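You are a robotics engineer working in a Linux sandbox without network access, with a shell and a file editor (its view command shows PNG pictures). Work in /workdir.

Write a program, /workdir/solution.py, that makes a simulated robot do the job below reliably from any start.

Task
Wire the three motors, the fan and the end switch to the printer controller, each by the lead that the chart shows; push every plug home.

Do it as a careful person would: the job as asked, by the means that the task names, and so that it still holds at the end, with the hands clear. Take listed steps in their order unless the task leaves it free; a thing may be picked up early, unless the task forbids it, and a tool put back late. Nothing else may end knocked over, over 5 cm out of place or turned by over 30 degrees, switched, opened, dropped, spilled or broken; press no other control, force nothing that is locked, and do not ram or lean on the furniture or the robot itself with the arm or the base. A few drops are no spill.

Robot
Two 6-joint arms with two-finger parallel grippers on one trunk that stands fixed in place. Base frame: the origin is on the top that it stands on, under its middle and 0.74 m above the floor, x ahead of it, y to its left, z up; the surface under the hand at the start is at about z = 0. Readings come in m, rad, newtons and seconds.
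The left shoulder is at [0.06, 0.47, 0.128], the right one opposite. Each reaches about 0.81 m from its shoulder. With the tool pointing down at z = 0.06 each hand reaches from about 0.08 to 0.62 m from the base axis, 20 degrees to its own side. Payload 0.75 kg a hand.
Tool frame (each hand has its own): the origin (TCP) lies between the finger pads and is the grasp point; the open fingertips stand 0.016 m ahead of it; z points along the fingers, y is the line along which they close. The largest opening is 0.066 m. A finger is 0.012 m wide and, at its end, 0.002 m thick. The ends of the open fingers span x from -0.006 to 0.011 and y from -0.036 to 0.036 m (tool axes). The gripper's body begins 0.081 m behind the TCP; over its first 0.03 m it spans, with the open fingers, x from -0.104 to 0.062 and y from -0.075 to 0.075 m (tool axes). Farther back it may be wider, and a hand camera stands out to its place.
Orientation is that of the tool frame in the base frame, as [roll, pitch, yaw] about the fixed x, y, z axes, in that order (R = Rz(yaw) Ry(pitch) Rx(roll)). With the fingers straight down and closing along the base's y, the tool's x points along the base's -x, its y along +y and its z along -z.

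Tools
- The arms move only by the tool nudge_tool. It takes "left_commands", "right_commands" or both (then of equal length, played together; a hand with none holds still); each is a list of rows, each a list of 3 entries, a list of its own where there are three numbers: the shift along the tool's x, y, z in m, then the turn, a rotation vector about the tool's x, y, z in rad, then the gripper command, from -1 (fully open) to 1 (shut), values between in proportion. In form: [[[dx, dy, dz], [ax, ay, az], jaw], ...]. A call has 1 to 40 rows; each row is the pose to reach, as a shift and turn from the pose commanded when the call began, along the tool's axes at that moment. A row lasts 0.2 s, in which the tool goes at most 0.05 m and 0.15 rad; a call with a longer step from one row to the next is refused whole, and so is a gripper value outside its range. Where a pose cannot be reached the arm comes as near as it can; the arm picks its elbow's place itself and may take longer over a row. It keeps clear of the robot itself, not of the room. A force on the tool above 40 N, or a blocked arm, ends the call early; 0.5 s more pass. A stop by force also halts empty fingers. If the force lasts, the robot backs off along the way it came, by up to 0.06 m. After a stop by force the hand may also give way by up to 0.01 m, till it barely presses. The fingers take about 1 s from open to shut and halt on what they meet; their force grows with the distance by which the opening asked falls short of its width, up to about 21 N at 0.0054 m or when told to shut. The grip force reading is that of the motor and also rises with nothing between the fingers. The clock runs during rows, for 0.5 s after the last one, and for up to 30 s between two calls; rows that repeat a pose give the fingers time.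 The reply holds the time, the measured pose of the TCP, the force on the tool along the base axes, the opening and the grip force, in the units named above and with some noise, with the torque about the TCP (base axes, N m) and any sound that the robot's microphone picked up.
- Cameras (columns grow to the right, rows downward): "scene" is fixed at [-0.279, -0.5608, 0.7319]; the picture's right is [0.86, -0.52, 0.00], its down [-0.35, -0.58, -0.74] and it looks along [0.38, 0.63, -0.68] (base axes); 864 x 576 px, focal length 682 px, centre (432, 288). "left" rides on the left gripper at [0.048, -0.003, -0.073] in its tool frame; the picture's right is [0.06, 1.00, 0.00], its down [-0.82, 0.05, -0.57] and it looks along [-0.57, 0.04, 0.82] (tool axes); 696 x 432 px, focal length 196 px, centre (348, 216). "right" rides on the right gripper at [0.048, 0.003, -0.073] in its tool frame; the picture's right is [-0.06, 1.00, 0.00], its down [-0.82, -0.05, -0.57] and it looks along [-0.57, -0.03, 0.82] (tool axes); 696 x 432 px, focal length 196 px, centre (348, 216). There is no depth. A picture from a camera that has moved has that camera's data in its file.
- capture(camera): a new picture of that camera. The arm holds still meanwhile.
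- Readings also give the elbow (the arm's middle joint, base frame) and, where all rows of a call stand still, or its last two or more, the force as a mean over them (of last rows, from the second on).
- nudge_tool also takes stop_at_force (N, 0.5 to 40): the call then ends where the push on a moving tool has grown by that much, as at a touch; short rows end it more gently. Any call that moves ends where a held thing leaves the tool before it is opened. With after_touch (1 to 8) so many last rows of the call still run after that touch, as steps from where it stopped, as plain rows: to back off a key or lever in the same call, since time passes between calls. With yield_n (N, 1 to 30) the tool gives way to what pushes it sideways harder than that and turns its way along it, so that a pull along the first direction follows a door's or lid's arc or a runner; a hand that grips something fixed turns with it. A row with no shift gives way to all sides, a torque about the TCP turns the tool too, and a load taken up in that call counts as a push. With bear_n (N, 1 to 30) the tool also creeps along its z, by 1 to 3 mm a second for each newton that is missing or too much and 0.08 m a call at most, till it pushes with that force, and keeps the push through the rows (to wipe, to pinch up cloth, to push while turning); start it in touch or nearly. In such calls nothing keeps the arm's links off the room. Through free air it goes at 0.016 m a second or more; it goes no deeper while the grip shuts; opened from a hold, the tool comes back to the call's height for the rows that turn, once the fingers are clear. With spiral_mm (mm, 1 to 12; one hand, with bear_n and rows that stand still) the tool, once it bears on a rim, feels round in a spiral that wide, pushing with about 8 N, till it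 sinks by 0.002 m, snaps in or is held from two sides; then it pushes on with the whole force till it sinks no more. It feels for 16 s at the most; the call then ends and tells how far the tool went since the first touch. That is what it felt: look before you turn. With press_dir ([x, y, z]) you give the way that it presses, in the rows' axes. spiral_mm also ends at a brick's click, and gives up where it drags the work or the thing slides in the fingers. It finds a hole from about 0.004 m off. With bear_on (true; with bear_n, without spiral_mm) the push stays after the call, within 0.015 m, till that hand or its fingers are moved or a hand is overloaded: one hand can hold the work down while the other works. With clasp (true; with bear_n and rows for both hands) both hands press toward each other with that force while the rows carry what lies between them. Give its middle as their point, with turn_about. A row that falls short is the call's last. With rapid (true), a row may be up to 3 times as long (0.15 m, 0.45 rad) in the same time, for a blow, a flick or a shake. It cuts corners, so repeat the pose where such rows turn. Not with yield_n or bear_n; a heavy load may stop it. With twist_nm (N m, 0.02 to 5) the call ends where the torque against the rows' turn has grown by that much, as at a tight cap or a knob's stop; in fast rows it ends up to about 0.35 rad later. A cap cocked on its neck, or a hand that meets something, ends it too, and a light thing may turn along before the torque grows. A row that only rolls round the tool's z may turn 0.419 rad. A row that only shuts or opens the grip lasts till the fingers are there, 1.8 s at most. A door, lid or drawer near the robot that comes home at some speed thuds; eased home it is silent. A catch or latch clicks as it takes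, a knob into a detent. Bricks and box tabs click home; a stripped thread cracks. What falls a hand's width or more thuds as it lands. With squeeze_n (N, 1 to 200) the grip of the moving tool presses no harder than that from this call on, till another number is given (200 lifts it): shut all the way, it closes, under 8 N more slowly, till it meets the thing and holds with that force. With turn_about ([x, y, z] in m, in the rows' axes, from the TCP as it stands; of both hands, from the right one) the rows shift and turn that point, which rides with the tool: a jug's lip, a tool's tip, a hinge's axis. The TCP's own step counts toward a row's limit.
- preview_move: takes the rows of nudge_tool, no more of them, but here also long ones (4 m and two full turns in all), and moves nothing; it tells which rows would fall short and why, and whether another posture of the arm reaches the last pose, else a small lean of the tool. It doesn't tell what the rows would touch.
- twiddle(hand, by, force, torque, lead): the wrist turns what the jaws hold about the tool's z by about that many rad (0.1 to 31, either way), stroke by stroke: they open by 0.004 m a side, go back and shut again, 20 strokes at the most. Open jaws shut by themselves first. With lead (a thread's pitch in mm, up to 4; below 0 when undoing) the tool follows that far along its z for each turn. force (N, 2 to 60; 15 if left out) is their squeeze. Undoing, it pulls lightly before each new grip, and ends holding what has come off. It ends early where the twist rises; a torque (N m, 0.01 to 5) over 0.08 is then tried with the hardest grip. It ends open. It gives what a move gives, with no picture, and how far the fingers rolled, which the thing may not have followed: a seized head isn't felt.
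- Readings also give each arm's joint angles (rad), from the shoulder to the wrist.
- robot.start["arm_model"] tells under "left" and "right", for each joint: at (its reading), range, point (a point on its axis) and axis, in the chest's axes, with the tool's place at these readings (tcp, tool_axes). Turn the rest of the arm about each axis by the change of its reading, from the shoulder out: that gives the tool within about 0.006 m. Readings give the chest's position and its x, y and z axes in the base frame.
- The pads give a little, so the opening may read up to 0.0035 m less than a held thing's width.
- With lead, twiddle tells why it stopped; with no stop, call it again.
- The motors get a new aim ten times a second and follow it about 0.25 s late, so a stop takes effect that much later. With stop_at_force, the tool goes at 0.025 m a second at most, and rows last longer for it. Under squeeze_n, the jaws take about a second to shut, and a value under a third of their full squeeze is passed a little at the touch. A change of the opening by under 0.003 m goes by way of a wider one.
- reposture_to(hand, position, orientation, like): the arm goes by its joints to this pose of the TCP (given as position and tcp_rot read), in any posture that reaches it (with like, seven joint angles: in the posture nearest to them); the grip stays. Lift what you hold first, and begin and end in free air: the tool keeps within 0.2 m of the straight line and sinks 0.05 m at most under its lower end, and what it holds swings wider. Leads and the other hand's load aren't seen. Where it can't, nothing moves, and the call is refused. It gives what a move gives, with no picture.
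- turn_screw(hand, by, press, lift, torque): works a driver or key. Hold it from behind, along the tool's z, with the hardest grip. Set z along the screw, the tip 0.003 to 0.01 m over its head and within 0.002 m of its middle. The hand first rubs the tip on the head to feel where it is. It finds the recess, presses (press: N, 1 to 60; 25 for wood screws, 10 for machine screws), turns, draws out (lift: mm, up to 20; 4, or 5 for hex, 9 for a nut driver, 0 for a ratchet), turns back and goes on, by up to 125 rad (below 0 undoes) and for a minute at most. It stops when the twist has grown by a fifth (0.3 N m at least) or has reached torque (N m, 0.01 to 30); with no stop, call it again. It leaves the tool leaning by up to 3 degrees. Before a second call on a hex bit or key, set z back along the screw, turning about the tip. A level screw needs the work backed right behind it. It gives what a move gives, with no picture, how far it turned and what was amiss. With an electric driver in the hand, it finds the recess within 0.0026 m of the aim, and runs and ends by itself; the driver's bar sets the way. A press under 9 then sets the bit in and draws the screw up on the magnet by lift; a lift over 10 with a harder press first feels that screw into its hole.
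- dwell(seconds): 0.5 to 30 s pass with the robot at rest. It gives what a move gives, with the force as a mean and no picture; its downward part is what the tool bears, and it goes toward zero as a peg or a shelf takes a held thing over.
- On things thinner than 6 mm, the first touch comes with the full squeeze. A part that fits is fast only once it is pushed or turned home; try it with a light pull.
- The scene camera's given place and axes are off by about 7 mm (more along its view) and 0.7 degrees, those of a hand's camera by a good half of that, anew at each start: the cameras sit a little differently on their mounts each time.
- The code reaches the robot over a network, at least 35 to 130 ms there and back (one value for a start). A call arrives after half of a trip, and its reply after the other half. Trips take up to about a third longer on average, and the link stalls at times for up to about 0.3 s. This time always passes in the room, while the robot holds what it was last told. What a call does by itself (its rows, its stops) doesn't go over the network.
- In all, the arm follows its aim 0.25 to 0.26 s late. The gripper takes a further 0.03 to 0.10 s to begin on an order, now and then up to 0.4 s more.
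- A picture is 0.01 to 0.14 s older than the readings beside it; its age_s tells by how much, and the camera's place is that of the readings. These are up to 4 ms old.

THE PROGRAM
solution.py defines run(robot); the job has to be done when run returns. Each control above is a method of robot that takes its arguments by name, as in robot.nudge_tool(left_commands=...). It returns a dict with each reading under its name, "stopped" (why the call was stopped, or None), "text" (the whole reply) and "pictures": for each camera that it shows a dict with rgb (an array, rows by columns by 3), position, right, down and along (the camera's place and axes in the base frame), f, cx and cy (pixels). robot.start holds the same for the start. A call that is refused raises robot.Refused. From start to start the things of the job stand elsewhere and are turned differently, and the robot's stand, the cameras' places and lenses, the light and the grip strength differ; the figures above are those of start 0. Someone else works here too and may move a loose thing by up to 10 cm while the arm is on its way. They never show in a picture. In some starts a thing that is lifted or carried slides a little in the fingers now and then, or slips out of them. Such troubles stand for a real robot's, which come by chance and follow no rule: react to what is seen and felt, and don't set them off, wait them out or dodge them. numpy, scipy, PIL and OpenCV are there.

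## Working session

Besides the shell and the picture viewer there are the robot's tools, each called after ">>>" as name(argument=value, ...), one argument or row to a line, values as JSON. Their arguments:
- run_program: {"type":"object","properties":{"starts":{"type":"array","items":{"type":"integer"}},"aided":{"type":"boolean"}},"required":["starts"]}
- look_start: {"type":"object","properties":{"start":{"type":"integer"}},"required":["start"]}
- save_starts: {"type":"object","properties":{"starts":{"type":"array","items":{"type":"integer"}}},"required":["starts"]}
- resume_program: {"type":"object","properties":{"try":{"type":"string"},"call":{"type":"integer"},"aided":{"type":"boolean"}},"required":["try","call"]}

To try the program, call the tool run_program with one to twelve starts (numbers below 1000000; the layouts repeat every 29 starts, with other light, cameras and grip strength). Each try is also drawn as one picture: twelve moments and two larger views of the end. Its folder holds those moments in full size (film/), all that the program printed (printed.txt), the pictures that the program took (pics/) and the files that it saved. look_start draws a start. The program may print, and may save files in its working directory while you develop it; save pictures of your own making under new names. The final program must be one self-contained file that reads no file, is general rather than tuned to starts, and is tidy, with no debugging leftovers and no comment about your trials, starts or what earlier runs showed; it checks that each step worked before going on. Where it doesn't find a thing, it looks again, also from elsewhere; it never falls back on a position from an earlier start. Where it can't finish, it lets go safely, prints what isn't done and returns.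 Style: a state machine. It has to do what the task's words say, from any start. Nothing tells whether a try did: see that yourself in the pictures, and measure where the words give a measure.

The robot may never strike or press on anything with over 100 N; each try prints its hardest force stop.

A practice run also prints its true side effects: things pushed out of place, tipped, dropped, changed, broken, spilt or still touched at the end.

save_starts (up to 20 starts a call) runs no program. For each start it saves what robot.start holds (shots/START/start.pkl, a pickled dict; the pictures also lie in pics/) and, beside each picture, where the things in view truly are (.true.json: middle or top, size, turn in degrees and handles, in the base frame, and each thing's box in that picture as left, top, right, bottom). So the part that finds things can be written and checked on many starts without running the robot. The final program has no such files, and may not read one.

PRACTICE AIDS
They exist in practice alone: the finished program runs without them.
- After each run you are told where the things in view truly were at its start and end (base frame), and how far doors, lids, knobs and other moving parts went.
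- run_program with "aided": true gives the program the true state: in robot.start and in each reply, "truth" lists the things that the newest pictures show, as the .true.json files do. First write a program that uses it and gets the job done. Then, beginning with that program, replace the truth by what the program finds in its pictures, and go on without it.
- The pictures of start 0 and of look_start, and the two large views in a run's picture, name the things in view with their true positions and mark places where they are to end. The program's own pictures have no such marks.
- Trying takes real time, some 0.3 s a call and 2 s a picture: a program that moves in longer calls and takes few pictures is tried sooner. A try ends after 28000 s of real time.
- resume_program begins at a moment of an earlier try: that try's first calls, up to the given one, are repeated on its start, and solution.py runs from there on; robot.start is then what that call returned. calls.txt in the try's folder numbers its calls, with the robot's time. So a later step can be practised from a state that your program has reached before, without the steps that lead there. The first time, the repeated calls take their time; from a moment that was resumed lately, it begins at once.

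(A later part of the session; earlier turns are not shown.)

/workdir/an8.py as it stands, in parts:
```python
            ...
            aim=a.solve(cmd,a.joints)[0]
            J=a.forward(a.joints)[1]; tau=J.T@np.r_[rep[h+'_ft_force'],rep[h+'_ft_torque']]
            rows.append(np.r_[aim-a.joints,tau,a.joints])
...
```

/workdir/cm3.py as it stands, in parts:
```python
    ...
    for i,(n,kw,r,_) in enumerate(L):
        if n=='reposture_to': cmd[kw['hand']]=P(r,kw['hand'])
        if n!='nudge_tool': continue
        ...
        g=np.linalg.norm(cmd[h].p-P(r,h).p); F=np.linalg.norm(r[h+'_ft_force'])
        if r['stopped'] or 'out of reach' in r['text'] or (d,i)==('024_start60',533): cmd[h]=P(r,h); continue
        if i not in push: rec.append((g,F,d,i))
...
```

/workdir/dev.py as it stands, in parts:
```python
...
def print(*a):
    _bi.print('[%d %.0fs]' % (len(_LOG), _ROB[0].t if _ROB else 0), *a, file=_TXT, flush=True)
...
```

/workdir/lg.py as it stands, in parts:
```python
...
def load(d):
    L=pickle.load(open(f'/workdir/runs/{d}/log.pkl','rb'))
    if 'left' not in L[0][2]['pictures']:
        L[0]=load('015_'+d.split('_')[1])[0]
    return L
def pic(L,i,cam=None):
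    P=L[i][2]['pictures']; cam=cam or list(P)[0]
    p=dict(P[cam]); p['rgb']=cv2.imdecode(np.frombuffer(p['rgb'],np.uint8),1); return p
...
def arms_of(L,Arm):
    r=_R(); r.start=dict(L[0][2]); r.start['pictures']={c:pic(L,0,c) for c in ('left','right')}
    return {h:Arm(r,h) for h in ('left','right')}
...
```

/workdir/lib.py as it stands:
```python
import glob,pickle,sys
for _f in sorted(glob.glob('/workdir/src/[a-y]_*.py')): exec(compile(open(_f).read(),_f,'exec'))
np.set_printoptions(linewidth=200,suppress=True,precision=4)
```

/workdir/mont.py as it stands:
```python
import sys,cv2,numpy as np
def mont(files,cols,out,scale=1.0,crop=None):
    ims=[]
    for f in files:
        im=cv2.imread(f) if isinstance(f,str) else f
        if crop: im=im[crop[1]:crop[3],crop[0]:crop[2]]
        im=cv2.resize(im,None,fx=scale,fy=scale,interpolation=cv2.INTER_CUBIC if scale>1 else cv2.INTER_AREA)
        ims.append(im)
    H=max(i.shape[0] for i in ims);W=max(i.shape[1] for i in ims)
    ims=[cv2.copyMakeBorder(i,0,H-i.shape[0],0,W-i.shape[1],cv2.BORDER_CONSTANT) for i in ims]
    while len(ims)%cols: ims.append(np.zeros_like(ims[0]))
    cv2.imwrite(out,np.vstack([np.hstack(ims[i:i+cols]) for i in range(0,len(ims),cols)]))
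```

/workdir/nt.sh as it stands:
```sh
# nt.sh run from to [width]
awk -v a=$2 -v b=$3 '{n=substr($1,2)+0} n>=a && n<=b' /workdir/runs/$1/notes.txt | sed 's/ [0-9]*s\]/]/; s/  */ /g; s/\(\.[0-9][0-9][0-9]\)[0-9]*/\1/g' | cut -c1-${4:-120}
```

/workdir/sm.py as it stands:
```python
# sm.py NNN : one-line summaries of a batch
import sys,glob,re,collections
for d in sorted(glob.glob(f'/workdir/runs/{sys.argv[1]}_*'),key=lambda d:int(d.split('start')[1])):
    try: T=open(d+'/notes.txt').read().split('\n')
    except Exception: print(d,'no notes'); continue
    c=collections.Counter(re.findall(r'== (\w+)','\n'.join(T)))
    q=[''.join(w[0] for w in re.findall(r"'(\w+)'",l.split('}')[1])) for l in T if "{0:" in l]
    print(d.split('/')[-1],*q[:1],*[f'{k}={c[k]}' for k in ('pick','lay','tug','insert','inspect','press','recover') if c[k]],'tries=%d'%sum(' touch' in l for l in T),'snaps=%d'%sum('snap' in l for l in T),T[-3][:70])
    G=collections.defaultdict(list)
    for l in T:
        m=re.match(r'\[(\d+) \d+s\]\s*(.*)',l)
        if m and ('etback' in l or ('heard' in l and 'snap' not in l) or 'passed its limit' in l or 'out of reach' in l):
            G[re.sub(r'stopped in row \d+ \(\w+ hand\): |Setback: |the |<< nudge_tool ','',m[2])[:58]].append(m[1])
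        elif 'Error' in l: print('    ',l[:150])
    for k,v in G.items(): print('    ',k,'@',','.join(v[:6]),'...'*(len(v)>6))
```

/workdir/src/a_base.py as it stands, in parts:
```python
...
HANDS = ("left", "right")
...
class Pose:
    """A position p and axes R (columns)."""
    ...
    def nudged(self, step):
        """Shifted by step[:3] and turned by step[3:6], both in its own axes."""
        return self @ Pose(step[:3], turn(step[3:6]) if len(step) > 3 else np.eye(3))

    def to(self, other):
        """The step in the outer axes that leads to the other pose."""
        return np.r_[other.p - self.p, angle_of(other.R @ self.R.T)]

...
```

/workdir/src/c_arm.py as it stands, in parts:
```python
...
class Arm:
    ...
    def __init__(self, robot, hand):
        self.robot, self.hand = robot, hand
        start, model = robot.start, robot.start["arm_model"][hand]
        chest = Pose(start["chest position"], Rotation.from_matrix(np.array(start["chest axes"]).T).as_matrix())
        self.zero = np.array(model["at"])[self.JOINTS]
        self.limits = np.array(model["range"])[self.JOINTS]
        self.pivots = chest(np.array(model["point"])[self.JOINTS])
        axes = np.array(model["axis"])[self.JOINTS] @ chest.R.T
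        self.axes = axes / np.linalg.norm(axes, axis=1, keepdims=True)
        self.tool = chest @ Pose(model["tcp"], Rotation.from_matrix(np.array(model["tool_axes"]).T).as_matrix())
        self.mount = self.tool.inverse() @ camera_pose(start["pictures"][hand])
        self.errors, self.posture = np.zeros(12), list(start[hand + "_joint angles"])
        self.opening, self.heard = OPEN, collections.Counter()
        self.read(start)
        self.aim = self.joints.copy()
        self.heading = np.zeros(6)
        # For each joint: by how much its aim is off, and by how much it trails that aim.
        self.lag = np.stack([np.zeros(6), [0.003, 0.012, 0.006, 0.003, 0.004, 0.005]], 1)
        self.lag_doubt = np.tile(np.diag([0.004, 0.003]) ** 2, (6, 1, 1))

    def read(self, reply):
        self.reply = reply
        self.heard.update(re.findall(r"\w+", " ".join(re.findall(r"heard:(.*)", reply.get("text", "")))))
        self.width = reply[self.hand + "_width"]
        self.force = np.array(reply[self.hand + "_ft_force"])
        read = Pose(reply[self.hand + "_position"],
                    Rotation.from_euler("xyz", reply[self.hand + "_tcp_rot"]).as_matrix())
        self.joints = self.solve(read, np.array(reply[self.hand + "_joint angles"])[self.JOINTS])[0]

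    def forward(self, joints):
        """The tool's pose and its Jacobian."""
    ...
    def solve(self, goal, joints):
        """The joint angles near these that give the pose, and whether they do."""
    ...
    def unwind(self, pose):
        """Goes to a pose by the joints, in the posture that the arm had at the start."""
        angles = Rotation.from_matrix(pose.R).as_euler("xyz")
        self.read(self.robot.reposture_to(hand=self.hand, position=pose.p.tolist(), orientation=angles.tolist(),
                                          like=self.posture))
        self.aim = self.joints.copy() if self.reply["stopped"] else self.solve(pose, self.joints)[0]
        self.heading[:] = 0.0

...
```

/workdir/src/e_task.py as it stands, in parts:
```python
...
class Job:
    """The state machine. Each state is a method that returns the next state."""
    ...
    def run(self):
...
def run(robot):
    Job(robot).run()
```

```bash
cd /workdir; python sm.py 025 | cut -c1-170 | head -60; grep -c ADRIFT runs/025_*/notes.txt | tr '\n' ' '; grep -n "passed its limit\|54 N" runs/025_start90/notes.txt | cut -c1-250
```

```text
025_start87 rpygbrygbp pick=26 lay=15 tug=4 insert=15 inspect=32 press=2 tries=15 snaps=14 [1209 1620s] All five leads are plugged in.
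     ['heard: pop, pop'] @ 251 
     ['heard: pop'] @ 837,1021 
025_start88 rypgbrygbp pick=13 lay=3 insert=10 inspect=20 press=1 tries=10 snaps=10 [591 699s] All five leads are plugged in.
025_start90 rpygbrygbp pick=13 lay=3 tug=1 insert=10 inspect=20 press=1 recover=1 tries=10 snaps=10 [607 747s] All five leads are plugged in.
     fingers didn't close on plug alone @ 441 
     ['force on tool passed its limit at 54 N (readings are fro @ 442 
025_start92 gbrpyrygbp pick=13 lay=4 tug=2 insert=10 inspect=10 recover=2 tries=10 snaps=10 [556 718s] All five leads are plugged in.
     ['heard: thud', 'held thing left tool; commanded pose is n @ 230 
     right hand was stopped: held thing left tool; commanded po @ 230 
     fingers didn't close on plug alone @ 322 
025_start94 ypgrbrygbp pick=10 lay=1 tug=1 insert=10 inspect=10 tries=10 snaps=10 [503 634s] All five leads are plugged in.
025_start96 rypgbrygbp pick=11 lay=1 insert=10 inspect=10 tries=10 snaps=10 [480 582s] All five leads are plugged in.
025_start97 rypgbrygbp pick=13 lay=3 tug=1 insert=11 inspect=18 press=1 tries=11 snaps=11 [613 767s] All five leads are plugged in.
     ['heard: pop'] @ 368 
025_start98 rypgbrygbp pick=15 lay=5 tug=1 insert=10 inspect=10 tries=10 snaps=10 [609 743s] All five leads are plugged in.
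025_start101 rpygbrygbp pick=14 lay=5 tug=1 insert=10 inspect=10 recover=1 tries=10 snaps=10 [600 728s] All five leads are plugged in.
     right hand was stopped: held thing left tool; commanded po @ 64 
025_start103 rpygbrygbp pick=15 lay=5 tug=2 insert=10 inspect=10 recover=2 tries=11 snaps=10 [710 922s] All five leads are plugged in.
     left hand has no way to [0.226 0.272 0.07 ] @ 92 
     there is no way to a free place @ 93 
025_start104 rypgbrygbp pick=13 lay=4 tug=1 insert=11 inspect=10 tries=11 snaps=10 [581 755s] All five leads are plugged in.
025_start106 rypgbrygbp pick=13 lay=3 insert=10 inspect=10 tries=10 snaps=10 [545 708s] All five leads are plugged in.
runs/025_start101/notes.txt:0 runs/025_start103/notes.txt:0 runs/025_start104/notes.txt:0 runs/025_start106/notes.txt:0 runs/025_start87/notes.txt:0 runs/025_start88/notes.txt:0 runs/025_start90/notes.txt:0 runs/025_start92/notes.txt:0 runs/025_start94/notes.txt:0 runs/025_start96/notes.txt:0 runs/025_start97/notes.txt:0 runs/025_start98/notes.txt:0 266:[442 562s]    << nudge_tool ['stopped in row 2 (left hand): the force on the tool passed its limit at 54 N (the readings are from after the stop); the commanded pose is now the measured one']
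```

```bash
cd /workdir; sh nt.sh 025_start90 425 452 200 | head -40; cat lg.py | head -30; cat pv.py | head -30; python - <<'E'
from lg import *
L=load('025_start90')
for i in range(436,447):
    n,kw,r,_=L[i]
    print(i,n,{k:(v if 'commands' not in k else [np.round(x[0],4).tolist() for x in v]) for k,v in kw.items()},r.get('left_position'),r.get('left_ft_force'),r.get('left_width'),r.get('left_finger_force'))
E
```

```text
[427] seated fit [-1.751 -0.554 -0.054] 3.755 0.999 0.963
[427] == choose ['green'] 3 left
[433] plugs blue [<blue 0.135 0.291 z6.0 yaw-31 s0.87 R-8>, <blue 0.093 0.224 z6.1 yaw-30 s0.71>] ['bo bo no ', 'bo bo no ']
[433] == pick ['blue'] 4 left
[436] near <blue 0.096 0.222 z5.7 yaw-30 s0.79> bo bo no 
[437] spot body facing -30 left
[440] at [ 6.708 19.258 -0.899] [-1.9 -7.7 4.7]
[441] width 0.0 [-1.7 -3.7 0.1]
[441] Setback: the fingers didn't close on the plug alone
[441] == recover ['blue'] 4 left
[442] << nudge_tool ['stopped in row 2 (left hand): the force on the tool passed its limit at 54 N (the readings are from after the stop); the commanded pose is now the measured one']
[445] == choose ['blue'] 4 left
[451] plugs blue [<blue 0.135 0.291 z5.9 yaw-29 s0.88 R-15>, <blue 0.098 0.234 z6.0 yaw-27 s0.71>] ['bo bo no ', 'bo bo no ']
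[451] == pick ['blue'] 4 left
import pickle,cv2,numpy as np
def load(d):
    L=pickle.load(open(f'/workdir/runs/{d}/log.pkl','rb'))
    if 'left' not in L[0][2]['pictures']:
        L[0]=load('015_'+d.split('_')[1])[0]
    return L
def pic(L,i,cam=None):
    P=L[i][2]['pictures']; cam=cam or list(P)[0]
    p=dict(P[cam]); p['rgb']=cv2.imdecode(np.frombuffer(p['rgb'],np.uint8),1); return p
class _R: pass
def arms_of(L,Arm):
    r=_R(); r.start=dict(L[0][2]); r.start['pictures']={c:pic(L,0,c) for c in ('left','right')}
    return {h:Arm(r,h) for h in ('left','right')}
def view_of(L,i,arms):
    h=L[i][1]['camera']; a=arms[h]; a.errors=L[i][3][('left','right').index(h)].copy()
    for j in range(i,-1,-1):
        if h+'_position' in L[j][2]: a.read(L[j][2]); break
    a.robot.capture=lambda camera:{'pictures':{camera:pic(L,i,camera)}}
    return a.look()
def show(v,S=1): return cv2.resize((v.rgb[...,::-1]*200).clip(0,255).astype(np.uint8),None,fx=S,fy=S,interpolation=cv2.INTER_CUBIC)
def wire(im,v,pose,half,S=1,col=(0,255,0),mid=(0,0,0)):
    import itertools
    C=np.array(list(itertools.product((-1,1),repeat=3)))*half+mid; P=(v.project(pose(C))*S*16-8).astype(int)
    for a in range(8):
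        for b in (1,2,4):
            if not a&b: cv2.line(im,tuple(map(int,P[a])),tuple(map(int,P[a|b])),col,1,cv2.LINE_AA,4)
# usage: pv.py run:i run:j ... : montage of the last captures before these log indices (c suffix: centre crop)
import sys
from lib import *
from lg import *
import mont
ims=[];cache={}
for a in sys.argv[1:]:
    if ':' in a: d,a=a.split(':')
    if d not in cache: L=load(d); cache={d:(L,arms_of(L,Arm))}
    L,arms=cache[d]
    i=max(k for k,l in enumerate(L) if l[0]=='capture' and k<int(a.rstrip('c'))); im=show(view_of(L,i,arms))[::-1,::-1]
    im=cv2.resize(im[172:,208:488],(336,312),interpolation=cv2.INTER_CUBIC) if a[-1]=='c' else cv2.resize(im[120:,12:684],(672,312))
    cv2.putText(im,f'{d[4:]} {i} {L[i][1]["camera"][0]}',(5,15),0,.5,(0,255,255),1); ims.append(im)
rows=[[]]
for im in ims:
    if sum(i.shape[1] for i in rows[-1])+im.shape[1]>1344: rows.append([])
    rows[-1].append(im)
mont.mont([np.hstack(r) for r in rows],1,'v/a.png')
436 preview_move {'left_commands': [[0.012, -0.0069, 0.0236], [0.0192, -0.0081, 0.0423]]} None None None None
437 nudge_tool {'left_commands': [[0.002, -0.0117, 0.0094], [0.0059, -0.0033, 0.0209], [0.0059, -0.0033, 0.0209]], 'stop_at_force': 30} [0.0908, 0.2083, 0.0363] [-1.2, -3.0, 0.9] 0.0254 0.1
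438 nudge_tool {'left_commands': [[0.0013, -0.0075, 0.0065], [0.0047, 0.0019, 0.0114], [0.0047, 0.0019, 0.0114]], 'stop_at_force': 30} [0.0878, 0.2009, 0.0306] [-4.7, -7.6, 11.8] 0.0245 0.0
439 nudge_tool {'left_commands': [[-0.0018, -0.0116, -0.0001], [0.0019, 0.0017, 0.0038], [0.0019, 0.0017, 0.0038]], 'stop_at_force': 30} [0.091, 0.2069, 0.0222] [-1.9, -7.7, 4.7] 0.0249 0.0
440 nudge_tool {'left_commands': [[0.0, 0.0, 0.0], [0.0, 0.0, 0.0]], 'squeeze_n': 200} [0.092, 0.2106, 0.02] [-1.7, -3.7, 0.1] 0.0 22.0
441 nudge_tool {'left_commands': [[-0.0017, -0.0165, 0.0051], [-0.0017, -0.0165, 0.0051]]} [0.0921, 0.2097, 0.0201] [-1.5, -2.8, 3.4] 0.0007 2.0
442 nudge_tool {'left_commands': [[0.0, 0.0, 0.0], [0.0, 0.0, 0.0], [0.0, 0.0, 0.0]], 'squeeze_n': 200} [0.0913, 0.2085, 0.0201] [-0.1, -4.6, 0.0] 0.0255 0.1
443 preview_move {'left_commands': [[-0.0107, -0.0009, -0.025], [-0.0216, -0.0004, -0.0499], [-0.0326, -0.0, -0.0748]]} None None None None
444 nudge_tool {'left_commands': [[-0.0132, -0.0041, -0.031], [-0.0241, -0.003, -0.056], [-0.0349, -0.0019, -0.081], [-0.0349, -0.0019, -0.081]]} [0.0904, 0.2107, 0.1028] [-0.5, -2.0, -4.8] 0.0256 0.0
445 preview_move {'left_commands': [[0.0033, 0.0029, 0.0045], [-0.0174, 0.0211, 0.0064], [-0.0379, 0.0392, 0.0082], [-0.0582, 0.0571, 0.0099], [-0.0698, 0.0764, 0.004], [-0.0814, 0.0955, -0.002], [-0.0806, 0.1099, -0.0135], [-0.0798, 0.1242, -0.025], [-0.0869, 0.1413, -0.0331], [-0.0941, 0.1583, -0.0413], [-0.1065, 0.177, -0.0472], [-0.119, 0.1956, -0.0532], [-0.119, 0.1956, -0.0532]]} None None None None
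446 nudge_tool {'left_commands': [[-0.0003, 0.0001, -0.0004], [-0.029, 0.0324, 0.0057], [-0.0626, 0.0558, 0.0054], [-0.0741, 0.0756, -0.0005], [-0.0856, 0.0951, -0.0065], [-0.0846, 0.1097, -0.0179], [-0.0835, 0.1243, -0.0294], [-0.0904, 0.1417, -0.0375], [-0.0959, 0.1582, -0.0374], [-0.1084, 0.1773, -0.0432], [-0.121, 0.1962, -0.0489], [-0.121, 0.1962, -0.0489], [-0.121, 0.1962, -0.0489]]} [0.2377, 0.3673, 0.1921] [-4.1, 1.9, -2.9] 0.0658 0.1
```

```bash
cd /workdir; cat > q1.py <<'E'
import sys
from lib import *
from lg import *
L=load(sys.argv[1]); A=arms_of(L,Arm)
h=sys.argv[4]
for i in range(int(sys.argv[2]),int(sys.argv[3])):
    n,kw,r,_=L[i]
    print(i,n,{k:(v if 'commands' not in k else (len(v),np.round(v[-1][0],4).tolist(),np.round(v[-1][1],3).tolist())) for k,v in kw.items()})
    if h+'_position' in r: print('     ',r[h+'_position'],r[h+'_tcp_rot'],r[h+'_ft_force'],r[h+'_ft_torque'],np.round(r[h+'_joint angles'],3),r[h+'_elbow'])
    else: print('     ',r['text'][:300].replace('\n',' | '))
print(A[h].limits.T)
E
python q1.py 025_start90 431 445 left | cut -c1-330; python pv.py 025_start90:435 452 455
```

```text
431 nudge_tool {'left_commands': (8, [0.0201, -0.2077, 0.0071], [-0.035, 0.008, -0.003])}
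      [0.2133, 0.1545, 0.1954] [3.105, -0.108, -2.999] [-2.9, 6.2, -3.0] [-0.07, -0.16, 0.03] [1.068 0.024 0.    1.658 0.087 1.534 1.203] [0.0931, 0.4106, 0.4289]
432 capture {'camera': 'left'}
      taken
433 preview_move {'left_commands': (12, [0.1, 0.0679, 0.2], [0.101, -0.512, 0.533])}
      every row is in reach
434 nudge_tool {'left_commands': (11, [0.0985, 0.0719, 0.1529], [0.066, -0.516, 0.526])}
      [0.0885, 0.211, 0.0603] [3.096, 0.405, 2.737] [-0.4, -0.5, 1.7] [0.16, -0.02, 0.11] [ 1.768 -0.168  0.     2.423 -0.52   0.915  1.698] [0.0555, 0.4601, 0.4351]
435 capture {'camera': 'left'}
      taken
436 preview_move {'left_commands': (2, [0.0192, -0.0081, 0.0423], [0.035, -0.004, -0.004])}
      every row is in reach
437 nudge_tool {'left_commands': (3, [0.0059, -0.0033, 0.0209], [0.042, -0.005, -0.006]), 'stop_at_force': 30}
      [0.0908, 0.2083, 0.0363] [3.133, 0.408, 2.745] [-1.2, -3.0, 0.9] [0.16, -0.04, 0.11] [ 1.754 -0.112  0.     2.473 -0.581  0.787  1.777] [0.0541, 0.4438, 0.4307]
438 nudge_tool {'left_commands': (3, [0.0047, 0.0019, 0.0114], [0.006, 0.008, -0.011]), 'stop_at_force': 30}
      [0.0878, 0.2009, 0.0306] [-3.105, 0.408, 2.749] [-4.7, -7.6, 11.8] [0.16, -0.01, 0.1] [ 1.752 -0.098  0.     2.484 -0.611  0.724  1.81 ] [0.0541, 0.4416, 0.4315]
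439 nudge_tool {'left_commands': (3, [0.0019, 0.0017, 0.0038], [0.005, 0.006, -0.007]), 'stop_at_force': 30}
      [0.091, 0.2069, 0.0222] [-3.117, 0.402, 2.761] [-1.9, -7.7, 4.7] [0.23, -0.03, 0.16] [ 1.74  -0.08   0.     2.503 -0.621  0.703  1.833] [0.0548, 0.434, 0.4331]
440 nudge_tool {'left_commands': (2, [0.0, 0.0, 0.0], [0.0, 0.0, 0.0]), 'squeeze_n': 200}
      [0.092, 0.2106, 0.02] [-3.126, 0.399, 2.759] [-1.7, -3.7, 0.1] [0.11, -0.1, 0.03] [ 1.74  -0.08   0.     2.513 -0.621  0.703  1.833] [0.0548, 0.434, 0.4331]
441 nudge_tool {'left_commands': (2, [-0.0017, -0.0165, 0.0051], [-0.024, -0.026, -0.09])}
      [0.0921, 0.2097, 0.0201] [3.136, 0.415, 2.806] [-1.5, -2.8, 3.4] [0.17, -0.06, 0.12] [ 1.758 -0.052  0.     2.485 -0.623  0.752  1.894] [0.0527, 0.428, 0.4299]
442 nudge_tool {'left_commands': (3, [0.0, 0.0, 0.0], [0.0, 0.0, 0.0]), 'squeeze_n': 200}
      [0.0913, 0.2085, 0.0201] [-3.138, 0.414, 2.807] [-0.1, -4.6, 0.0] [0.07, -0.03, 0.03] [ 1.758 -0.054  0.     2.485 -0.625  0.744  1.895] [0.0527, 0.428, 0.4299]
443 preview_move {'left_commands': (3, [-0.0326, -0.0, -0.0748], [0.003, 0.001, -0.008])}
      every row is in reach
444 nudge_tool {'left_commands': (4, [-0.0349, -0.0019, -0.081], [0.024, 0.001, -0.017])}
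      [0.0904, 0.2107, 0.1028] [-3.128, 0.406, 2.819] [-0.5, -2.0, -4.8] [-0.15, 0.02, -0.08] [ 1.758 -0.281  0.     2.361 -0.469  1.038  1.669] [0.0645, 0.497, 0.4337]
[[-3.0543 -1.8151  0.0349 -3.0543 -1.8326 -3.0543]
 [ 3.0543  1.2217  3.1067  3.0543  2.1991  3.0543]]
```

View /workdir/v/a.png

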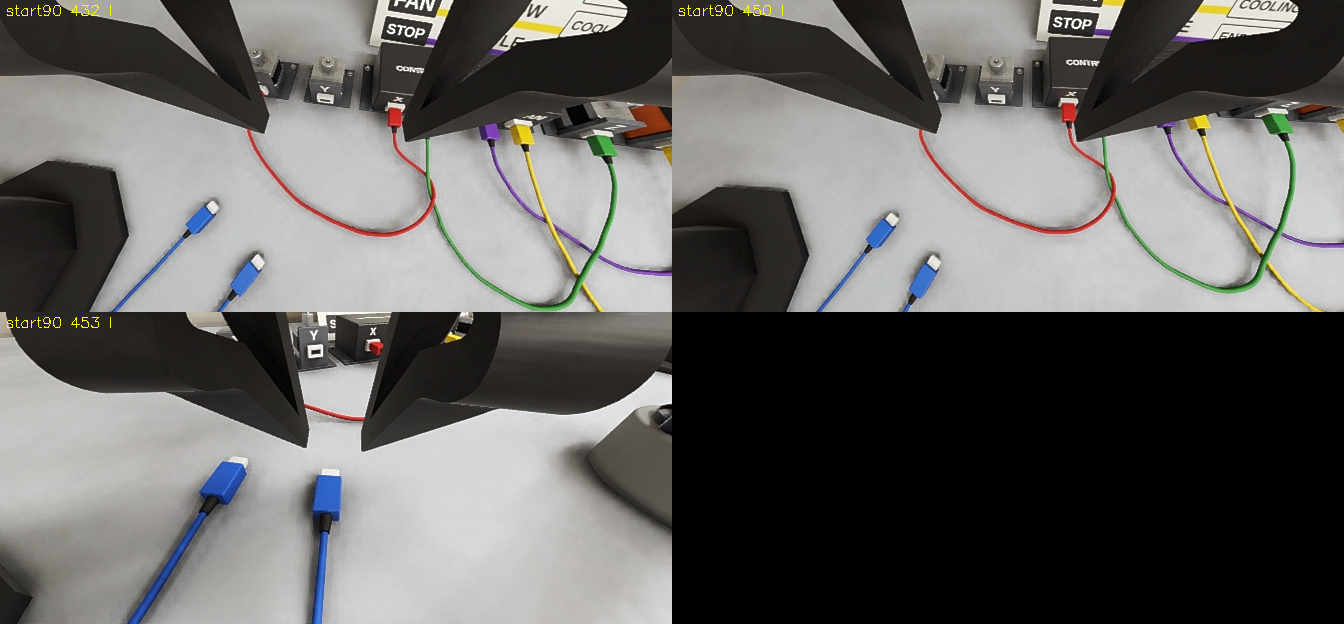

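```bash
cd /workdir; cat cm3.py; cat > q2.py <<'E'
import sys
from lib import *
from lg import *
L=load(sys.argv[1]); A=arms_of(L,Arm)
h=sys.argv[4]; a=A[h]; cmd=a.forward(a.joints)[0]
np.set_printoptions(precision=3,suppress=True,linewidth=200)
for i,(n,kw,r,_) in enumerate(L[:int(sys.argv[3])]):
    if n=='nudge_tool' and h+'_commands' in kw or n=='reposture_to' and kw['hand']==h:
        a.read(r)
        if n=='nudge_tool':
            row=kw[h+'_commands'][-1]; cmd=cmd.nudged(np.r_[row[0],row[1]])
        else: cmd=Pose(kw['position'],Rotation.from_euler('xyz',kw['orientation']).as_matrix())
        me=a.forward(a.joints)[0]
        if i>=int(sys.argv[2]): print(i,a.solve(cmd,a.joints)[0]-a.joints, me.to(cmd)*np.repeat([1e3,1],3), a.force, r['time_s'])
        if r['stopped'] or 'out of reach' in r['text']: cmd=me
E
python q2.py 025_start90 420 465 left
```

```text
import glob,re,sys,os
from lib import *
from lg import *
rec=[]
for f in sorted(sum([glob.glob(f'runs/{b}_*/log.pkl') for b in sys.argv[1:]],[])):
    d=f.split('/')[1]; L=load(d)
    T=open(f.replace('log.pkl','notes.txt')).read()
    push={int(x)-1 for x in re.findall(r'^\[(\d+) \d+s\]  push',T,re.M)}
    P=lambda r,h:Pose(r[h+'_position'],Rotation.from_euler('xyz',r[h+'_tcp_rot']).as_matrix())
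    cmd={h:P(L[0][2],h) for h in HANDS}
    for i,(n,kw,r,_) in enumerate(L):
        if n=='reposture_to': cmd[kw['hand']]=P(r,kw['hand'])
        if n!='nudge_tool': continue
        h=[k for k in kw if k.endswith('commands')][0][:-9]; row=kw[h+'_commands'][-1]
        cmd[h]=cmd[h].nudged(np.r_[row[0],row[1]])
        g=np.linalg.norm(cmd[h].p-P(r,h).p); F=np.linalg.norm(r[h+'_ft_force'])
        if r['stopped'] or 'out of reach' in r['text'] or (d,i)==('024_start60',533): cmd[h]=P(r,h); continue
        if i not in push: rec.append((g,F,d,i))
rec.sort(reverse=True)
print(len(rec),np.percentile([r[0] for r in rec],[50,90,99,99.9]))
for r in rec[:20]: print('%.4f F%.0f %s %d'%r)
420 [-0.029  0.002 -0.001 -0.009  0.001  0.004] [13.56   6.57  -0.141  0.003 -0.007  0.029] [-5.9  5.8 -0.5] 532.8
421 [-0.028  0.     0.001 -0.012  0.005  0.01 ] [13.459  7.995  0.32   0.006 -0.009  0.034] [-4.3  2.1 -2.4] 534.9
422 [-0.036  0.005 -0.008 -0.008  0.009  0.017] [17.111  8.541  0.165  0.002 -0.007  0.052] [-6.   5.3  1.5] 537.1
423 [-0.001 -0.004 -0.007  0.003  0.009  0.013] [ 0.535 -0.497  3.541 -0.008 -0.001  0.018] [ 1.4  2.2 -6.9] 538.2
424 [-0.001 -0.002 -0.01   0.004  0.008 -0.009] [ 0.734 -1.196  3.641 -0.001  0.001 -0.002] [ 0.3  1.6 -1. ] 539.6
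425 [-0.002 -0.02  -0.018  0.01   0.009 -0.014] [ 0.44  -3.324 13.746 -0.025  0.001 -0.003] [ 0.2 -0.8 -4.5] 541.0
428 [-0.01   0.001 -0.005 -0.004  0.018 -0.008] [-0.501  3.489  1.519  0.01   0.009  0.   ] [ 3.2 -3.   1.5] 545.2
431 [ 0.001  0.009 -0.009  0.005  0.006 -0.   ] [-0.365 -1.786 -0.303  0.003  0.007 -0.001] [-2.9  6.2 -3. ] 548.3
434 [-0.007  0.001  0.006  0.016 -0.006 -0.016] [-0.408  2.721 -2.868  0.011  0.012 -0.   ] [-0.4 -0.5  1.7] 553.5
437 [-0.003 -0.008  0.007  0.017 -0.006 -0.019] [-1.263  2.344 -0.591  0.004  0.012 -0.004] [-1.2 -3.   0.9] 556.4
438 [-0.012  0.005  0.021  0.025  0.003 -0.016] [ 2.51  11.576 -7.173  0.037  0.008  0.017] [-4.7 -7.6 11.8] 558.1
439 [-0.007 -0.006  0.014  0.03  -0.001 -0.026] [-0.3    7.243 -3.046  0.02   0.015  0.005] [-1.9 -7.7  4.7] 559.9
440 [-0.005 -0.006  0.005  0.029  0.001 -0.026] [-1.301  3.543 -0.846  0.011  0.015  0.004] [-1.7 -3.7  0.1] 561.3
441 [ 0.001  0.045 -0.035  0.002 -0.019  0.051] [ -4.382 -12.2    -4.859  -0.023   0.017   0.04 ] [-1.5 -2.8  3.4] 562.3
442 [-0.001  0.001 -0.001  0.003  0.008 -0.003] [ 0.801  1.2   -0.     0.008 -0.004  0.003] [-0.1 -4.6  0. ] 563.9
444 [ 0.001 -0.007 -0.012 -0.005  0.008  0.001] [ 0.234 -2.954  5.513 -0.013 -0.003  0.001] [-0.5 -2.  -4.8] 565.3
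446 [ 0.007  0.003 -0.02  -0.01   0.009  0.012] [ 3.078 -1.005  4.934  0.007 -0.013  0.003] [-4.1  1.9 -2.9] 568.6
449 [ 0.004  0.01  -0.03  -0.01   0.016  0.006] [ 2.665 -3.641  4.937  0.002 -0.011 -0.   ] [-2.6  5.4 -2.5] 571.9
452 [ 0.001  0.014  0.003 -0.01  -0.004  0.003] [ 0.966  0.402 -3.298  0.011 -0.008 -0.006] [0.1 0.1 2.9] 577.1
455 [-0.003  0.01   0.002 -0.005  0.     0.003] [ 1.452  1.504 -2.492  0.011 -0.004  0.003] [-1.1  0.   3.8] 580.3
456 [-0.008  0.011  0.004 -0.004 -0.005 -0.002] [ 2.167  1.935 -3.231  0.012 -0.003  0.002] [-0.8 -1.2  3.4] 581.6
457 [-0.008  0.01   0.002  0.    -0.002 -0.008] [ 1.833  2.151 -2.834  0.014 -0.002  0.   ] [-0.7 -1.1  3.7] 582.5
458 [-0.006  0.007  0.004 -0.002 -0.002 -0.004] [ 1.733  2.052 -2.234  0.01  -0.002 -0.   ] [-0.1  1.   4.1] 583.9
461 [ 0.004 -0.003 -0.016 -0.005  0.01  -0.002] [-0.314 -4.109  5.234 -0.01  -0.005 -0.005] [ 0.4 -0.5 -5.5] 586.3
463 [-0.003  0.004  0.004 -0.011 -0.002  0.002] [ 2.975  1.364 -1.99   0.006 -0.009  0.   ] [-1.2  1.3  2.3] 590.7
```

```bash
cd /workdir; cat lib.py; cat > q3.py <<'E'
import sys
import lib
from lib import *
from lg import *
L=load(sys.argv[1]); lo,hi=int(sys.argv[2]),int(sys.argv[3]); h=sys.argv[4]
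np.set_printoptions(precision=3,suppress=True,linewidth=200)
out=print
lib.print=lambda *a:None
class R:
    class Refused(Exception): pass
    i=0
    def rep(s,i):
        r=dict(L[i][2]); r['pictures']={c:pic(L,i,c) for c in r['pictures']}; return r
    def __getattr__(s,name):
        def call(**kw):
            s.i+=1
            if L[s.i][0]!=name or s.i>hi: out('end',s.i,name,L[s.i][0]); sys.exit()
            if s.i>=lo and name=='nudge_tool' and h+'_commands' in kw:
                a=J.arms[h]; out(s.i,'aim-j',a.aim-a.joints,'lag0',a.lag[:,0],'lag1',a.lag[:,1],'head',a.heading,'\n    j',a.joints,'row',np.array(kw[h+'_commands'][-1][0]),np.array(L[s.i][1][h+'_commands'][-1][0]))
            return s.rep(s.i)
        return call
r=R(); r.start=r.rep(0); J=Job(r); J.run()
E
OMP_NUM_THREADS=1 timeout 550 python q3.py 025_start90 425 446 left 2>&1 | tail -40 | cut -c1-260
```

```text
import glob,pickle,sys
for _f in sorted(glob.glob('/workdir/src/[a-y]_*.py')): exec(compile(open(_f).read(),_f,'exec'))
np.set_printoptions(linewidth=200,suppress=True,precision=4)
end 338 capture preview_move
```

```bash
cd /workdir; ls runs/025_start90/pics | head; ls runs/025_start90/pics | wc -l; head -8 runs/025_start90/calls.txt | cut -c1-200; grep -c capture runs/025_start90/calls.txt; df -h . | tail -1
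```

```text
000_left.json
000_left.png
000_right.json
000_right.png
000_scene.json
000_scene.png
006_left.json
006_left.png
009_left.json
009_left.png
228
1 0.2 s preview_move
2 3.3 s nudge_tool
3 3.4 s preview_move
4 6.2 s nudge_tool
5 6.2 s capture
6 7.9 s preview_move
7 10.9 s nudge_tool
8 10.9 s capture
111
/dev/vda        252G  5.1G   77G   7% /
```

```bash
cd /workdir; python - <<'E'
s=open('q3.py').read()
s=s.replace("r['pictures']={c:pic(L,i,c) for c in r['pictures']}; return r","r['pictures']={c:dict(p,rgb=cv2.imread(f'runs/{sys.argv[1]}/pics/{i+1 if i else 0:03d}_{c}.png')[...,::-1].copy()) for c,p in r['pictures'].items()}; return r")
open('q3.py','w').write(s)
E
OMP_NUM_THREADS=1 timeout 550 python q3.py 025_start90 425 446 left 2>&1 | tail -40 | cut -c1-260
```

```text
[ WARN:0@2.829] global loadsave.cpp:275 findDecoder imread_('runs/025_start90/pics/012_left.png'): can't open/read file: check file path/integrity
Traceback (most recent call last):
  File "/workdir/q3.py", line 22, in <module>
    r=R(); r.start=r.rep(0); J=Job(r); J.run()
                                       ~~~~~^^
  File "/workdir/src/e_task.py", line 86, in run
    state = state()
  File "/workdir/src/e_task.py", line 180, in find_sockets
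    view = self.look_from(hand, pose)
  File "/workdir/src/e_task.py", line 129, in look_from
    return self.arm.look()
           ~~~~~~~~~~~~~^^
  File "/workdir/src/c_arm.py", line 90, in look
    picture = self.robot.capture(camera=self.hand)["pictures"][self.hand]
              ~~~~~~~~~~~~~~~~~~^^^^^^^^^^^^^^^^^^
  File "/workdir/q3.py", line 20, in call
    return s.rep(s.i)
           ~~~~~^^^^^
  File "/workdir/q3.py", line 13, in rep
    r=dict(L[i][2]); r['pictures']={c:dict(p,rgb=cv2.imread(f'runs/{sys.argv[1]}/pics/{i+1 if i else 0:03d}_{c}.png')[...,::-1].copy()) for c,p in r['pictures'].items()}; return r
                                                 ~~~~~~~~~~~~~~~~~~~~~~~~~~~~~~~~~~~~~~~~~~~~~~~~~~~~~~~~~~~~~~~~~~~~^^^^^^^^^^
TypeError: 'NoneType' object is not subscriptable
```

```bash
cd /workdir; ls runs/025_start90/pics/*.png | sed 's/.*\///' | head -12 | tr '\n' ' '; grep capture runs/025_start90/calls.txt | head -9 | tr '\n' ';'; python - <<'E'
s=open('q3.py').read()
s=s.replace("cv2.imread(f'runs/{sys.argv[1]}/pics/{i+1 if i else 0:03d}_{c}.png')","cv2.imread(PN[i] if i else f'runs/{sys.argv[1]}/pics/000_{c}.png')")
s=s.replace("class R:","import glob\nPN=dict(zip([i for i,l in enumerate(L) if l[0]=='capture'],sorted((f for f in glob.glob(f'runs/{sys.argv[1]}/pics/*.png') if '/000_' not in f),key=lambda f:int(f.split('/')[-1].split('_')[0]))))\nclass R:")
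open('q3.py','w').write(s)
E
OMP_NUM_THREADS=1 timeout 550 python q3.py 025_start90 425 446 left 2>&1 | tail -40 | cut -c1-260
```

```text
000_left.png 000_right.png 000_scene.png 006_left.png 009_left.png 013_left.png 017_left.png 020_left.png 026_right.png 030_right.png 033_right.png 037_right.png 5 6.2 s capture;8 10.9 s capture;11 13.4 s capture;14 17.7 s capture;17 21.4 s capture;22 27.8 s capture;25 31.5 s capture;28 33.9 s capture;31 38.2 s capture;425 aim-j [-0.01  -0.02   0.014  0.024 -0.022 -0.107] lag0 [-0.    -0.012  0.004  0.006 -0.001  0.   ] lag1 [0.003 0.014 0.005 0.003 0.003 0.001] head [ 1. -1. -1.  1.  1. -1.] 
    j [ 1.263  0.499  1.539 -0.471  1.089  1.693] row [-0.011 -0.    -0.058] [-0.011 -0.    -0.058]
428 aim-j [-0.013 -0.04   0.007  0.031 -0.022 -0.11 ] lag0 [-0.007 -0.019  0.009  0.013 -0.009 -0.008] lag1 [0.001 0.017 0.004 0.004 0.001 0.002] head [-1. -1. -1.  1.  1. -1.] 
    j [ 1.3    0.438  1.476 -0.468  1.239  1.762] row [-0.078  0.321 -0.09 ] [-0.078  0.321 -0.09 ]
431 aim-j [-0.094  0.1   -0.091 -0.02   0.038 -0.175] lag0 [-0.018 -0.008 -0.002  0.003  0.002 -0.019] lag1 [0.001 0.017 0.005 0.004 0.001 0.002] head [ 1.  1. -1.  1.  1.  1.] 
    j [ 0.582 -0.536  2.168  0.071  1.581  0.717] row [ 0.02  -0.208  0.007] [ 0.02  -0.208  0.007]
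434 aim-j [-0.037  0.031 -0.045  0.007  0.051 -0.119] lag0 [-0.028  0.002 -0.013  0.003  0.013 -0.029] lag1 [0.001 0.017 0.005 0.004 0.001 0.001] head [ 0.984  1.     1.    -1.    -1.     1.   ] 
    j [1.069 0.024 1.656 0.089 1.534 1.202] row [0.098 0.072 0.153] [0.098 0.072 0.153]
437 aim-j [-0.082 -0.098  0.069  0.049 -0.032 -0.199] lag0 [-0.028 -0.009 -0.002  0.013  0.003 -0.04 ] lag1 [0.001 0.017 0.006 0.003 0.002 0.001] head [-1. -1.  1. -1. -1. -1.] 
    j [ 1.768 -0.166  2.423 -0.52   0.915  1.7  ] row [ 0.006 -0.003  0.021] [ 0.006 -0.003  0.021]
438 aim-j [-0.081 -0.107  0.073  0.061 -0.039 -0.213] lag0 [-0.039 -0.016  0.006  0.021 -0.006 -0.048] lag1 [0.001 0.02  0.006 0.003 0.003 0.003] head [-1. -1.  1.  1. -1. -1.] 
    j [ 1.753 -0.111  2.473 -0.581  0.787  1.774] row [0.005 0.002 0.011] [0.005 0.002 0.011]
439 aim-j [-0.092 -0.093  0.088  0.071 -0.032 -0.213] lag0 [-0.046 -0.022  0.013  0.028 -0.013 -0.054] lag1 [0.002 0.021 0.006 0.005 0.003 0.005] head [-1. -1.  1.  1. -1. -1.] 
    j [ 1.752 -0.095  2.482 -0.611  0.723  1.808] row [0.002 0.002 0.004] [0.002 0.002 0.004]
440 aim-j [-0.089 -0.103  0.081  0.078 -0.037 -0.228] lag0 [-0.046 -0.022  0.013  0.028 -0.013 -0.054] lag1 [0.002 0.021 0.006 0.005 0.003 0.005] head [-1. -1.  1.  1. -1. -1.] 
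    j [ 1.742 -0.079  2.502 -0.621  0.704  1.832] row [0. 0. 0.] [0. 0. 0.]
441 aim-j [-0.087 -0.103  0.071  0.077 -0.035 -0.227] lag0 [-0.046 -0.022  0.013  0.028 -0.013 -0.054] lag1 [0.002 0.021 0.006 0.005 0.003 0.005] head [0. 0. 0. 0. 0. 0.] 
    j [ 1.739 -0.078  2.511 -0.62   0.702  1.831] row [-0.002 -0.017  0.005] [-0.002 -0.017  0.005]
442 aim-j [0. 0. 0. 0. 0. 0.] lag0 [0. 0. 0. 0. 0. 0.] lag1 [0.002 0.021 0.006 0.005 0.003 0.005] head [0. 0. 0. 0. 0. 0.] 
    j [ 1.757 -0.051  2.485 -0.624  0.751  1.893] row [0. 0. 0.] [0. 0. 0.]
444 aim-j [-0.001  0.001 -0.001  0.003  0.008 -0.003] lag0 [0. 0. 0. 0. 0. 0.] lag1 [0.002 0.021 0.006 0.005 0.003 0.005] head [ 0.036 -1.    -1.     1.     1.    -1.   ] 
    j [ 1.757 -0.053  2.486 -0.626  0.743  1.896] row [-0.035 -0.002 -0.081] [-0.035 -0.002 -0.081]
446 aim-j [ 0.001 -0.007 -0.012 -0.005  0.008  0.001] lag0 [ 0.     0.011 -0.005 -0.009  0.005  0.005] lag1 [0.002 0.02  0.007 0.005 0.003 0.004] head [-1.  1. -1.  1.  1. -1.] 
    j [ 1.756 -0.28   2.361 -0.468  1.038  1.666] row [-0.121  0.196 -0.049] [-0.121  0.196 -0.049]
end 447 capture capture
```

```bash
cd /workdir; cat > q4.py <<'E'
import sys,glob
import lib
from lib import *
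from lg import *
L=load(sys.argv[1])
np.set_printoptions(precision=3,suppress=True,linewidth=200)
out=print
lib.print=lambda *a:None
PN=dict(zip([i for i,l in enumerate(L) if l[0]=='capture'],sorted((f for f in glob.glob(f'runs/{sys.argv[1]}/pics/*.png') if '/000_' not in f),key=lambda f:int(f.split('/')[-1].split('_')[0]))))
P=lambda r,h:Pose(r[h+'_position'],Rotation.from_euler('xyz',r[h+'_tcp_rot']).as_matrix())
cmd={h:P(L[0][2],h) for h in HANDS}; last={h:np.zeros(6) for h in HANDS}
class R:
    class Refused(Exception): pass
    i=0
    def rep(s,i):
        r=dict(L[i][2]); r['pictures']={c:dict(p,rgb=cv2.imread(PN[i] if i else f'runs/{sys.argv[1]}/pics/000_{c}.png')[...,::-1].copy()) for c,p in r['pictures'].items()}; return r
    def __getattr__(s,name):
        def call(**kw):
            s.i+=1
            if L[s.i][0]!=name or s.i>int(sys.argv[2]): out('end',s.i,name,L[s.i][0]); sys.exit()
            r=L[s.i][2]
            if name=='reposture_to': cmd[kw['hand']]=Pose(kw['position'],Rotation.from_euler('xyz',kw['orientation']).as_matrix()); out(s.i,'reposture')
            if name=='nudge_tool':
                h=[k for k in kw if k.endswith('commands')][0][:-9]; a=J.arms[h]
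                d=cmd[h].to(a.forward(a.aim)[0])*1e3
                if abs(np.linalg.norm(d[3:])-np.linalg.norm(last[h][3:]))>2 or np.linalg.norm(d[3:])<3 and np.abs(d-last[h]).max()>1: out(s.i,h,d,len(kw[h+'_commands']))
                last[h]=d
                row=L[s.i][1][h+'_commands'][-1]; cmd[h]=cmd[h].nudged(np.r_[row[0],row[1]])
                if r['stopped'] or 'out of reach' in r['text']: cmd[h]=P(r,h)
            return s.rep(s.i)
        return call
r=R(); r.start=r.rep(0); J=Job(r); J.run()
E
OMP_NUM_THREADS=1 timeout 550 python q4.py 025_start90 446 2>&1 | head -40 | cut -c1-200
```

```text
423 left [ -0.      0.001   0.     10.65   21.694 -83.536] 2
442 left [ 0.     0.    -0.     0.001  0.    -0.   ] 3
end 447 capture capture
```

```bash
cd /workdir; sh nt.sh 025_start90 412 427 200; python q1.py 025_start90 419 425 left | cut -c1-250; python - <<'E'
from lg import *
L=load('025_start90')
for i in (421,422): print(np.round([r[0]+r[1] for r in L[i][1]['left_commands']],4)); print(L[i][2]['text'][:600])
E
```

```text
[413] held [ 3.676 0.954 14.634] [ 0.167 -1.181 -0.047] 0.930 -0.324
[413] tip [ 3.925 -0.938 0.017] 20.653
[413] socket [-0.012 0.368 -0.028] 0.947
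[416] aim [-1.636 -0.242 -0.264]
[417] touch [-1.143 -0.224 -0.387] [-3.1 6.5 0.7]
[418] push 4 [ 1.057 0.006 -0.603] [-3.3 2.4 2.5]
[419] push 7 [ 1.249 -0.057 -0.613] [-4.4 1.3 2.4]
[420] push 10 [ 2.285 -0.247 -0.477] [-3.8 -1.1 2.8]
[421] push 13 [ 3.174 -0.338 -0.315] [-5.9 5.8 -0.5]
[422] << nudge_tool ['heard: snap']
[422] push 16 [ 7.13 -0.45 -0.378] [-4.3 2.1 -2.4]
[423] push 16 [ 6.898 0.173 -0.138] [-6. 5.3 1.5]
[423] == release ['green'] 3 left
[427] seated fit [-1.751 -0.554 -0.054] 3.755 0.999 0.963
[427] == choose ['green'] 3 left
419 nudge_tool {'left_commands': (7, [-0.003, 0.0014, 0.001], [-0.004, -0.001, -0.005])}
      [0.2772, 0.0428, 0.0451] [3.127, 0.384, -3.089] [-3.8, -1.1, 2.8] [0.13, 0.08, 0.03] [ 1.253  0.475  0.     1.573 -0.433  1.047  1.517] [0.1208, 0.2894, 0.3685]
420 nudge_tool {'left_commands': (7, [-0.0039, 0.0009, 0.0012], [-0.002, -0.001, -0.005])}
      [0.2781, 0.0428, 0.0453] [3.124, 0.381, -3.095] [-5.9, 5.8, -0.5] [-0.18, -0.03, -0.13] [ 1.251  0.476  0.     1.567 -0.431  1.051  1.508] [0.1184, 0.2889, 0.3657]
421 nudge_tool {'left_commands': (8, [-0.0037, 0.001, 0.0012], [-0.002, -0.001, -0.008])}
      [0.282, 0.0427, 0.0452] [3.128, 0.38, -3.091] [-4.3, 2.1, -2.4] [-0.25, 0.14, -0.13] [ 1.241  0.478  0.     1.564 -0.429  1.045  1.503] [0.12, 0.2861, 0.3664]
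422 nudge_tool {'left_commands': (8, [-0.0031, -0.0006, 0.0013], [-0.02, -0.019, -0.081])}
      [0.2817, 0.0419, 0.0453] [3.138, 0.402, -3.023] [-6.0, 5.3, 1.5] [-0.22, 0.18, -0.22] [ 1.253  0.49   0.     1.55  -0.452  1.068  1.585] [0.1202, 0.2869, 0.3639]
423 nudge_tool {'left_commands': (2, [0.0158, -0.0069, -0.0108], [0.009, -0.009, -0.041])}
      [0.2809, 0.0409, 0.0455] [-3.128, 0.419, -2.948] [1.4, 2.2, -6.9] [-0.14, 0.16, -0.23] [ 1.262  0.499  0.     1.539 -0.471  1.086  1.672] [0.1184, 0.2824, 0.3614]
424 nudge_tool {'left_commands': (3, [0.0, 0.0, 0.0], [0.0, 0.0, 0.0]), 'squeeze_n': 200}
      [0.2807, 0.0416, 0.0454] [-3.12, 0.419, -2.925] [0.3, 1.6, -1.0] [-0.18, 0.07, -0.07] [ 1.262  0.499  0.     1.539 -0.471  1.089  1.693] [0.1184, 0.2824, 0.3614]
[[-3.0543 -1.8151  0.0349 -3.0543 -1.8326 -3.0543]
 [ 3.0543  1.2217  3.1067  3.0543  2.1991  3.0543]]
[[ 0.0117 -0.0048 -0.0038  0.0083  0.0059  0.0193]
 [-0.0137  0.006   0.0043 -0.0093 -0.0061 -0.0257]
 [-0.039   0.0167  0.0125 -0.027  -0.0181 -0.0707]
 [-0.039   0.0167  0.0125 -0.027  -0.0181 -0.0707]
 [-0.039   0.0167  0.0125 -0.027  -0.0181 -0.0707]
 [-0.039   0.0167  0.0125 -0.027  -0.0181 -0.0707]
 [-0.039   0.0167  0.0125 -0.027  -0.0181 -0.0707]
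 [-0.0037  0.001   0.0012 -0.002  -0.0013 -0.0078]]
time_s: 534.9
left_position: [0.282, 0.0427, 0.0452]
left_tcp_rot: [3.128, 0.38, -3.091]
left_ft_force: [-4.3, 2.1, -2.4]
left_ft_torque: [-0.25, 0.14, -0.13]
left_width: 0.0149
left_finger_force: 28.3
left_joint angles: [1.241, 0.478, 0.0, 1.564, -0.429, 1.045, 1.503]
left_elbow: [0.12, 0.2861, 0.3664]
right_position: [0.2097, -0.3592, 0.2058]
right_tcp_rot: [3.117, -0.175, 3.131]
right_ft_force: [0.7, 0.0, -0.1]
right_ft_torque: [0.01, 0.0, -0.04]
right_width: 0.0659
right_finger_force: 0.0
right_joint angles: [0.52, -0.483, 0.0, 2.117, 0.11, 1.648, 0.532]
right_elbow: [-0.0166, -0.5142, 0.4
[[ 0.0124 -0.0063 -0.0037  0.0106  0.0075  0.0284]
 [-0.013   0.0044  0.0045 -0.007  -0.0045 -0.0166]
 [-0.0385  0.0151  0.0127 -0.0246 -0.0166 -0.0615]
 [-0.0385  0.0151  0.0127 -0.0246 -0.0166 -0.0615]
 [-0.0385  0.0151  0.0127 -0.0246 -0.0166 -0.0615]
 [-0.0385  0.0151  0.0127 -0.0246 -0.0166 -0.0615]
 [-0.0385  0.0151  0.0127 -0.0246 -0.0166 -0.0615]
 [-0.0031 -0.0006  0.0013 -0.0199 -0.0189 -0.0811]]
time_s: 537.1
left_position: [0.2817, 0.0419, 0.0453]
left_tcp_rot: [3.138, 0.402, -3.023]
left_ft_force: [-6.0, 5.3, 1.5]
left_ft_torque: [-0.22, 0.18, -0.22]
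left_width: 0.0149
left_finger_force: 28.0
left_joint angles: [1.253, 0.49, 0.0, 1.55, -0.452, 1.068, 1.585]
left_elbow: [0.1202, 0.2869, 0.3639]
right_position: [0.2097, -0.3592, 0.2059]
right_tcp_rot: [3.117, -0.175, 3.131]
right_ft_force: [1.0, 0.4, 0.1]
right_ft_torque: [0.05, 0.0, -0.02]
right_width: 0.0659
right_finger_force: 0.0
right_joint angles: [0.52, -0.483, 0.0, 2.117, 0.11, 1.648, 0.532]
right_elbow: [-0.0166, -0.5142, 0.4
```

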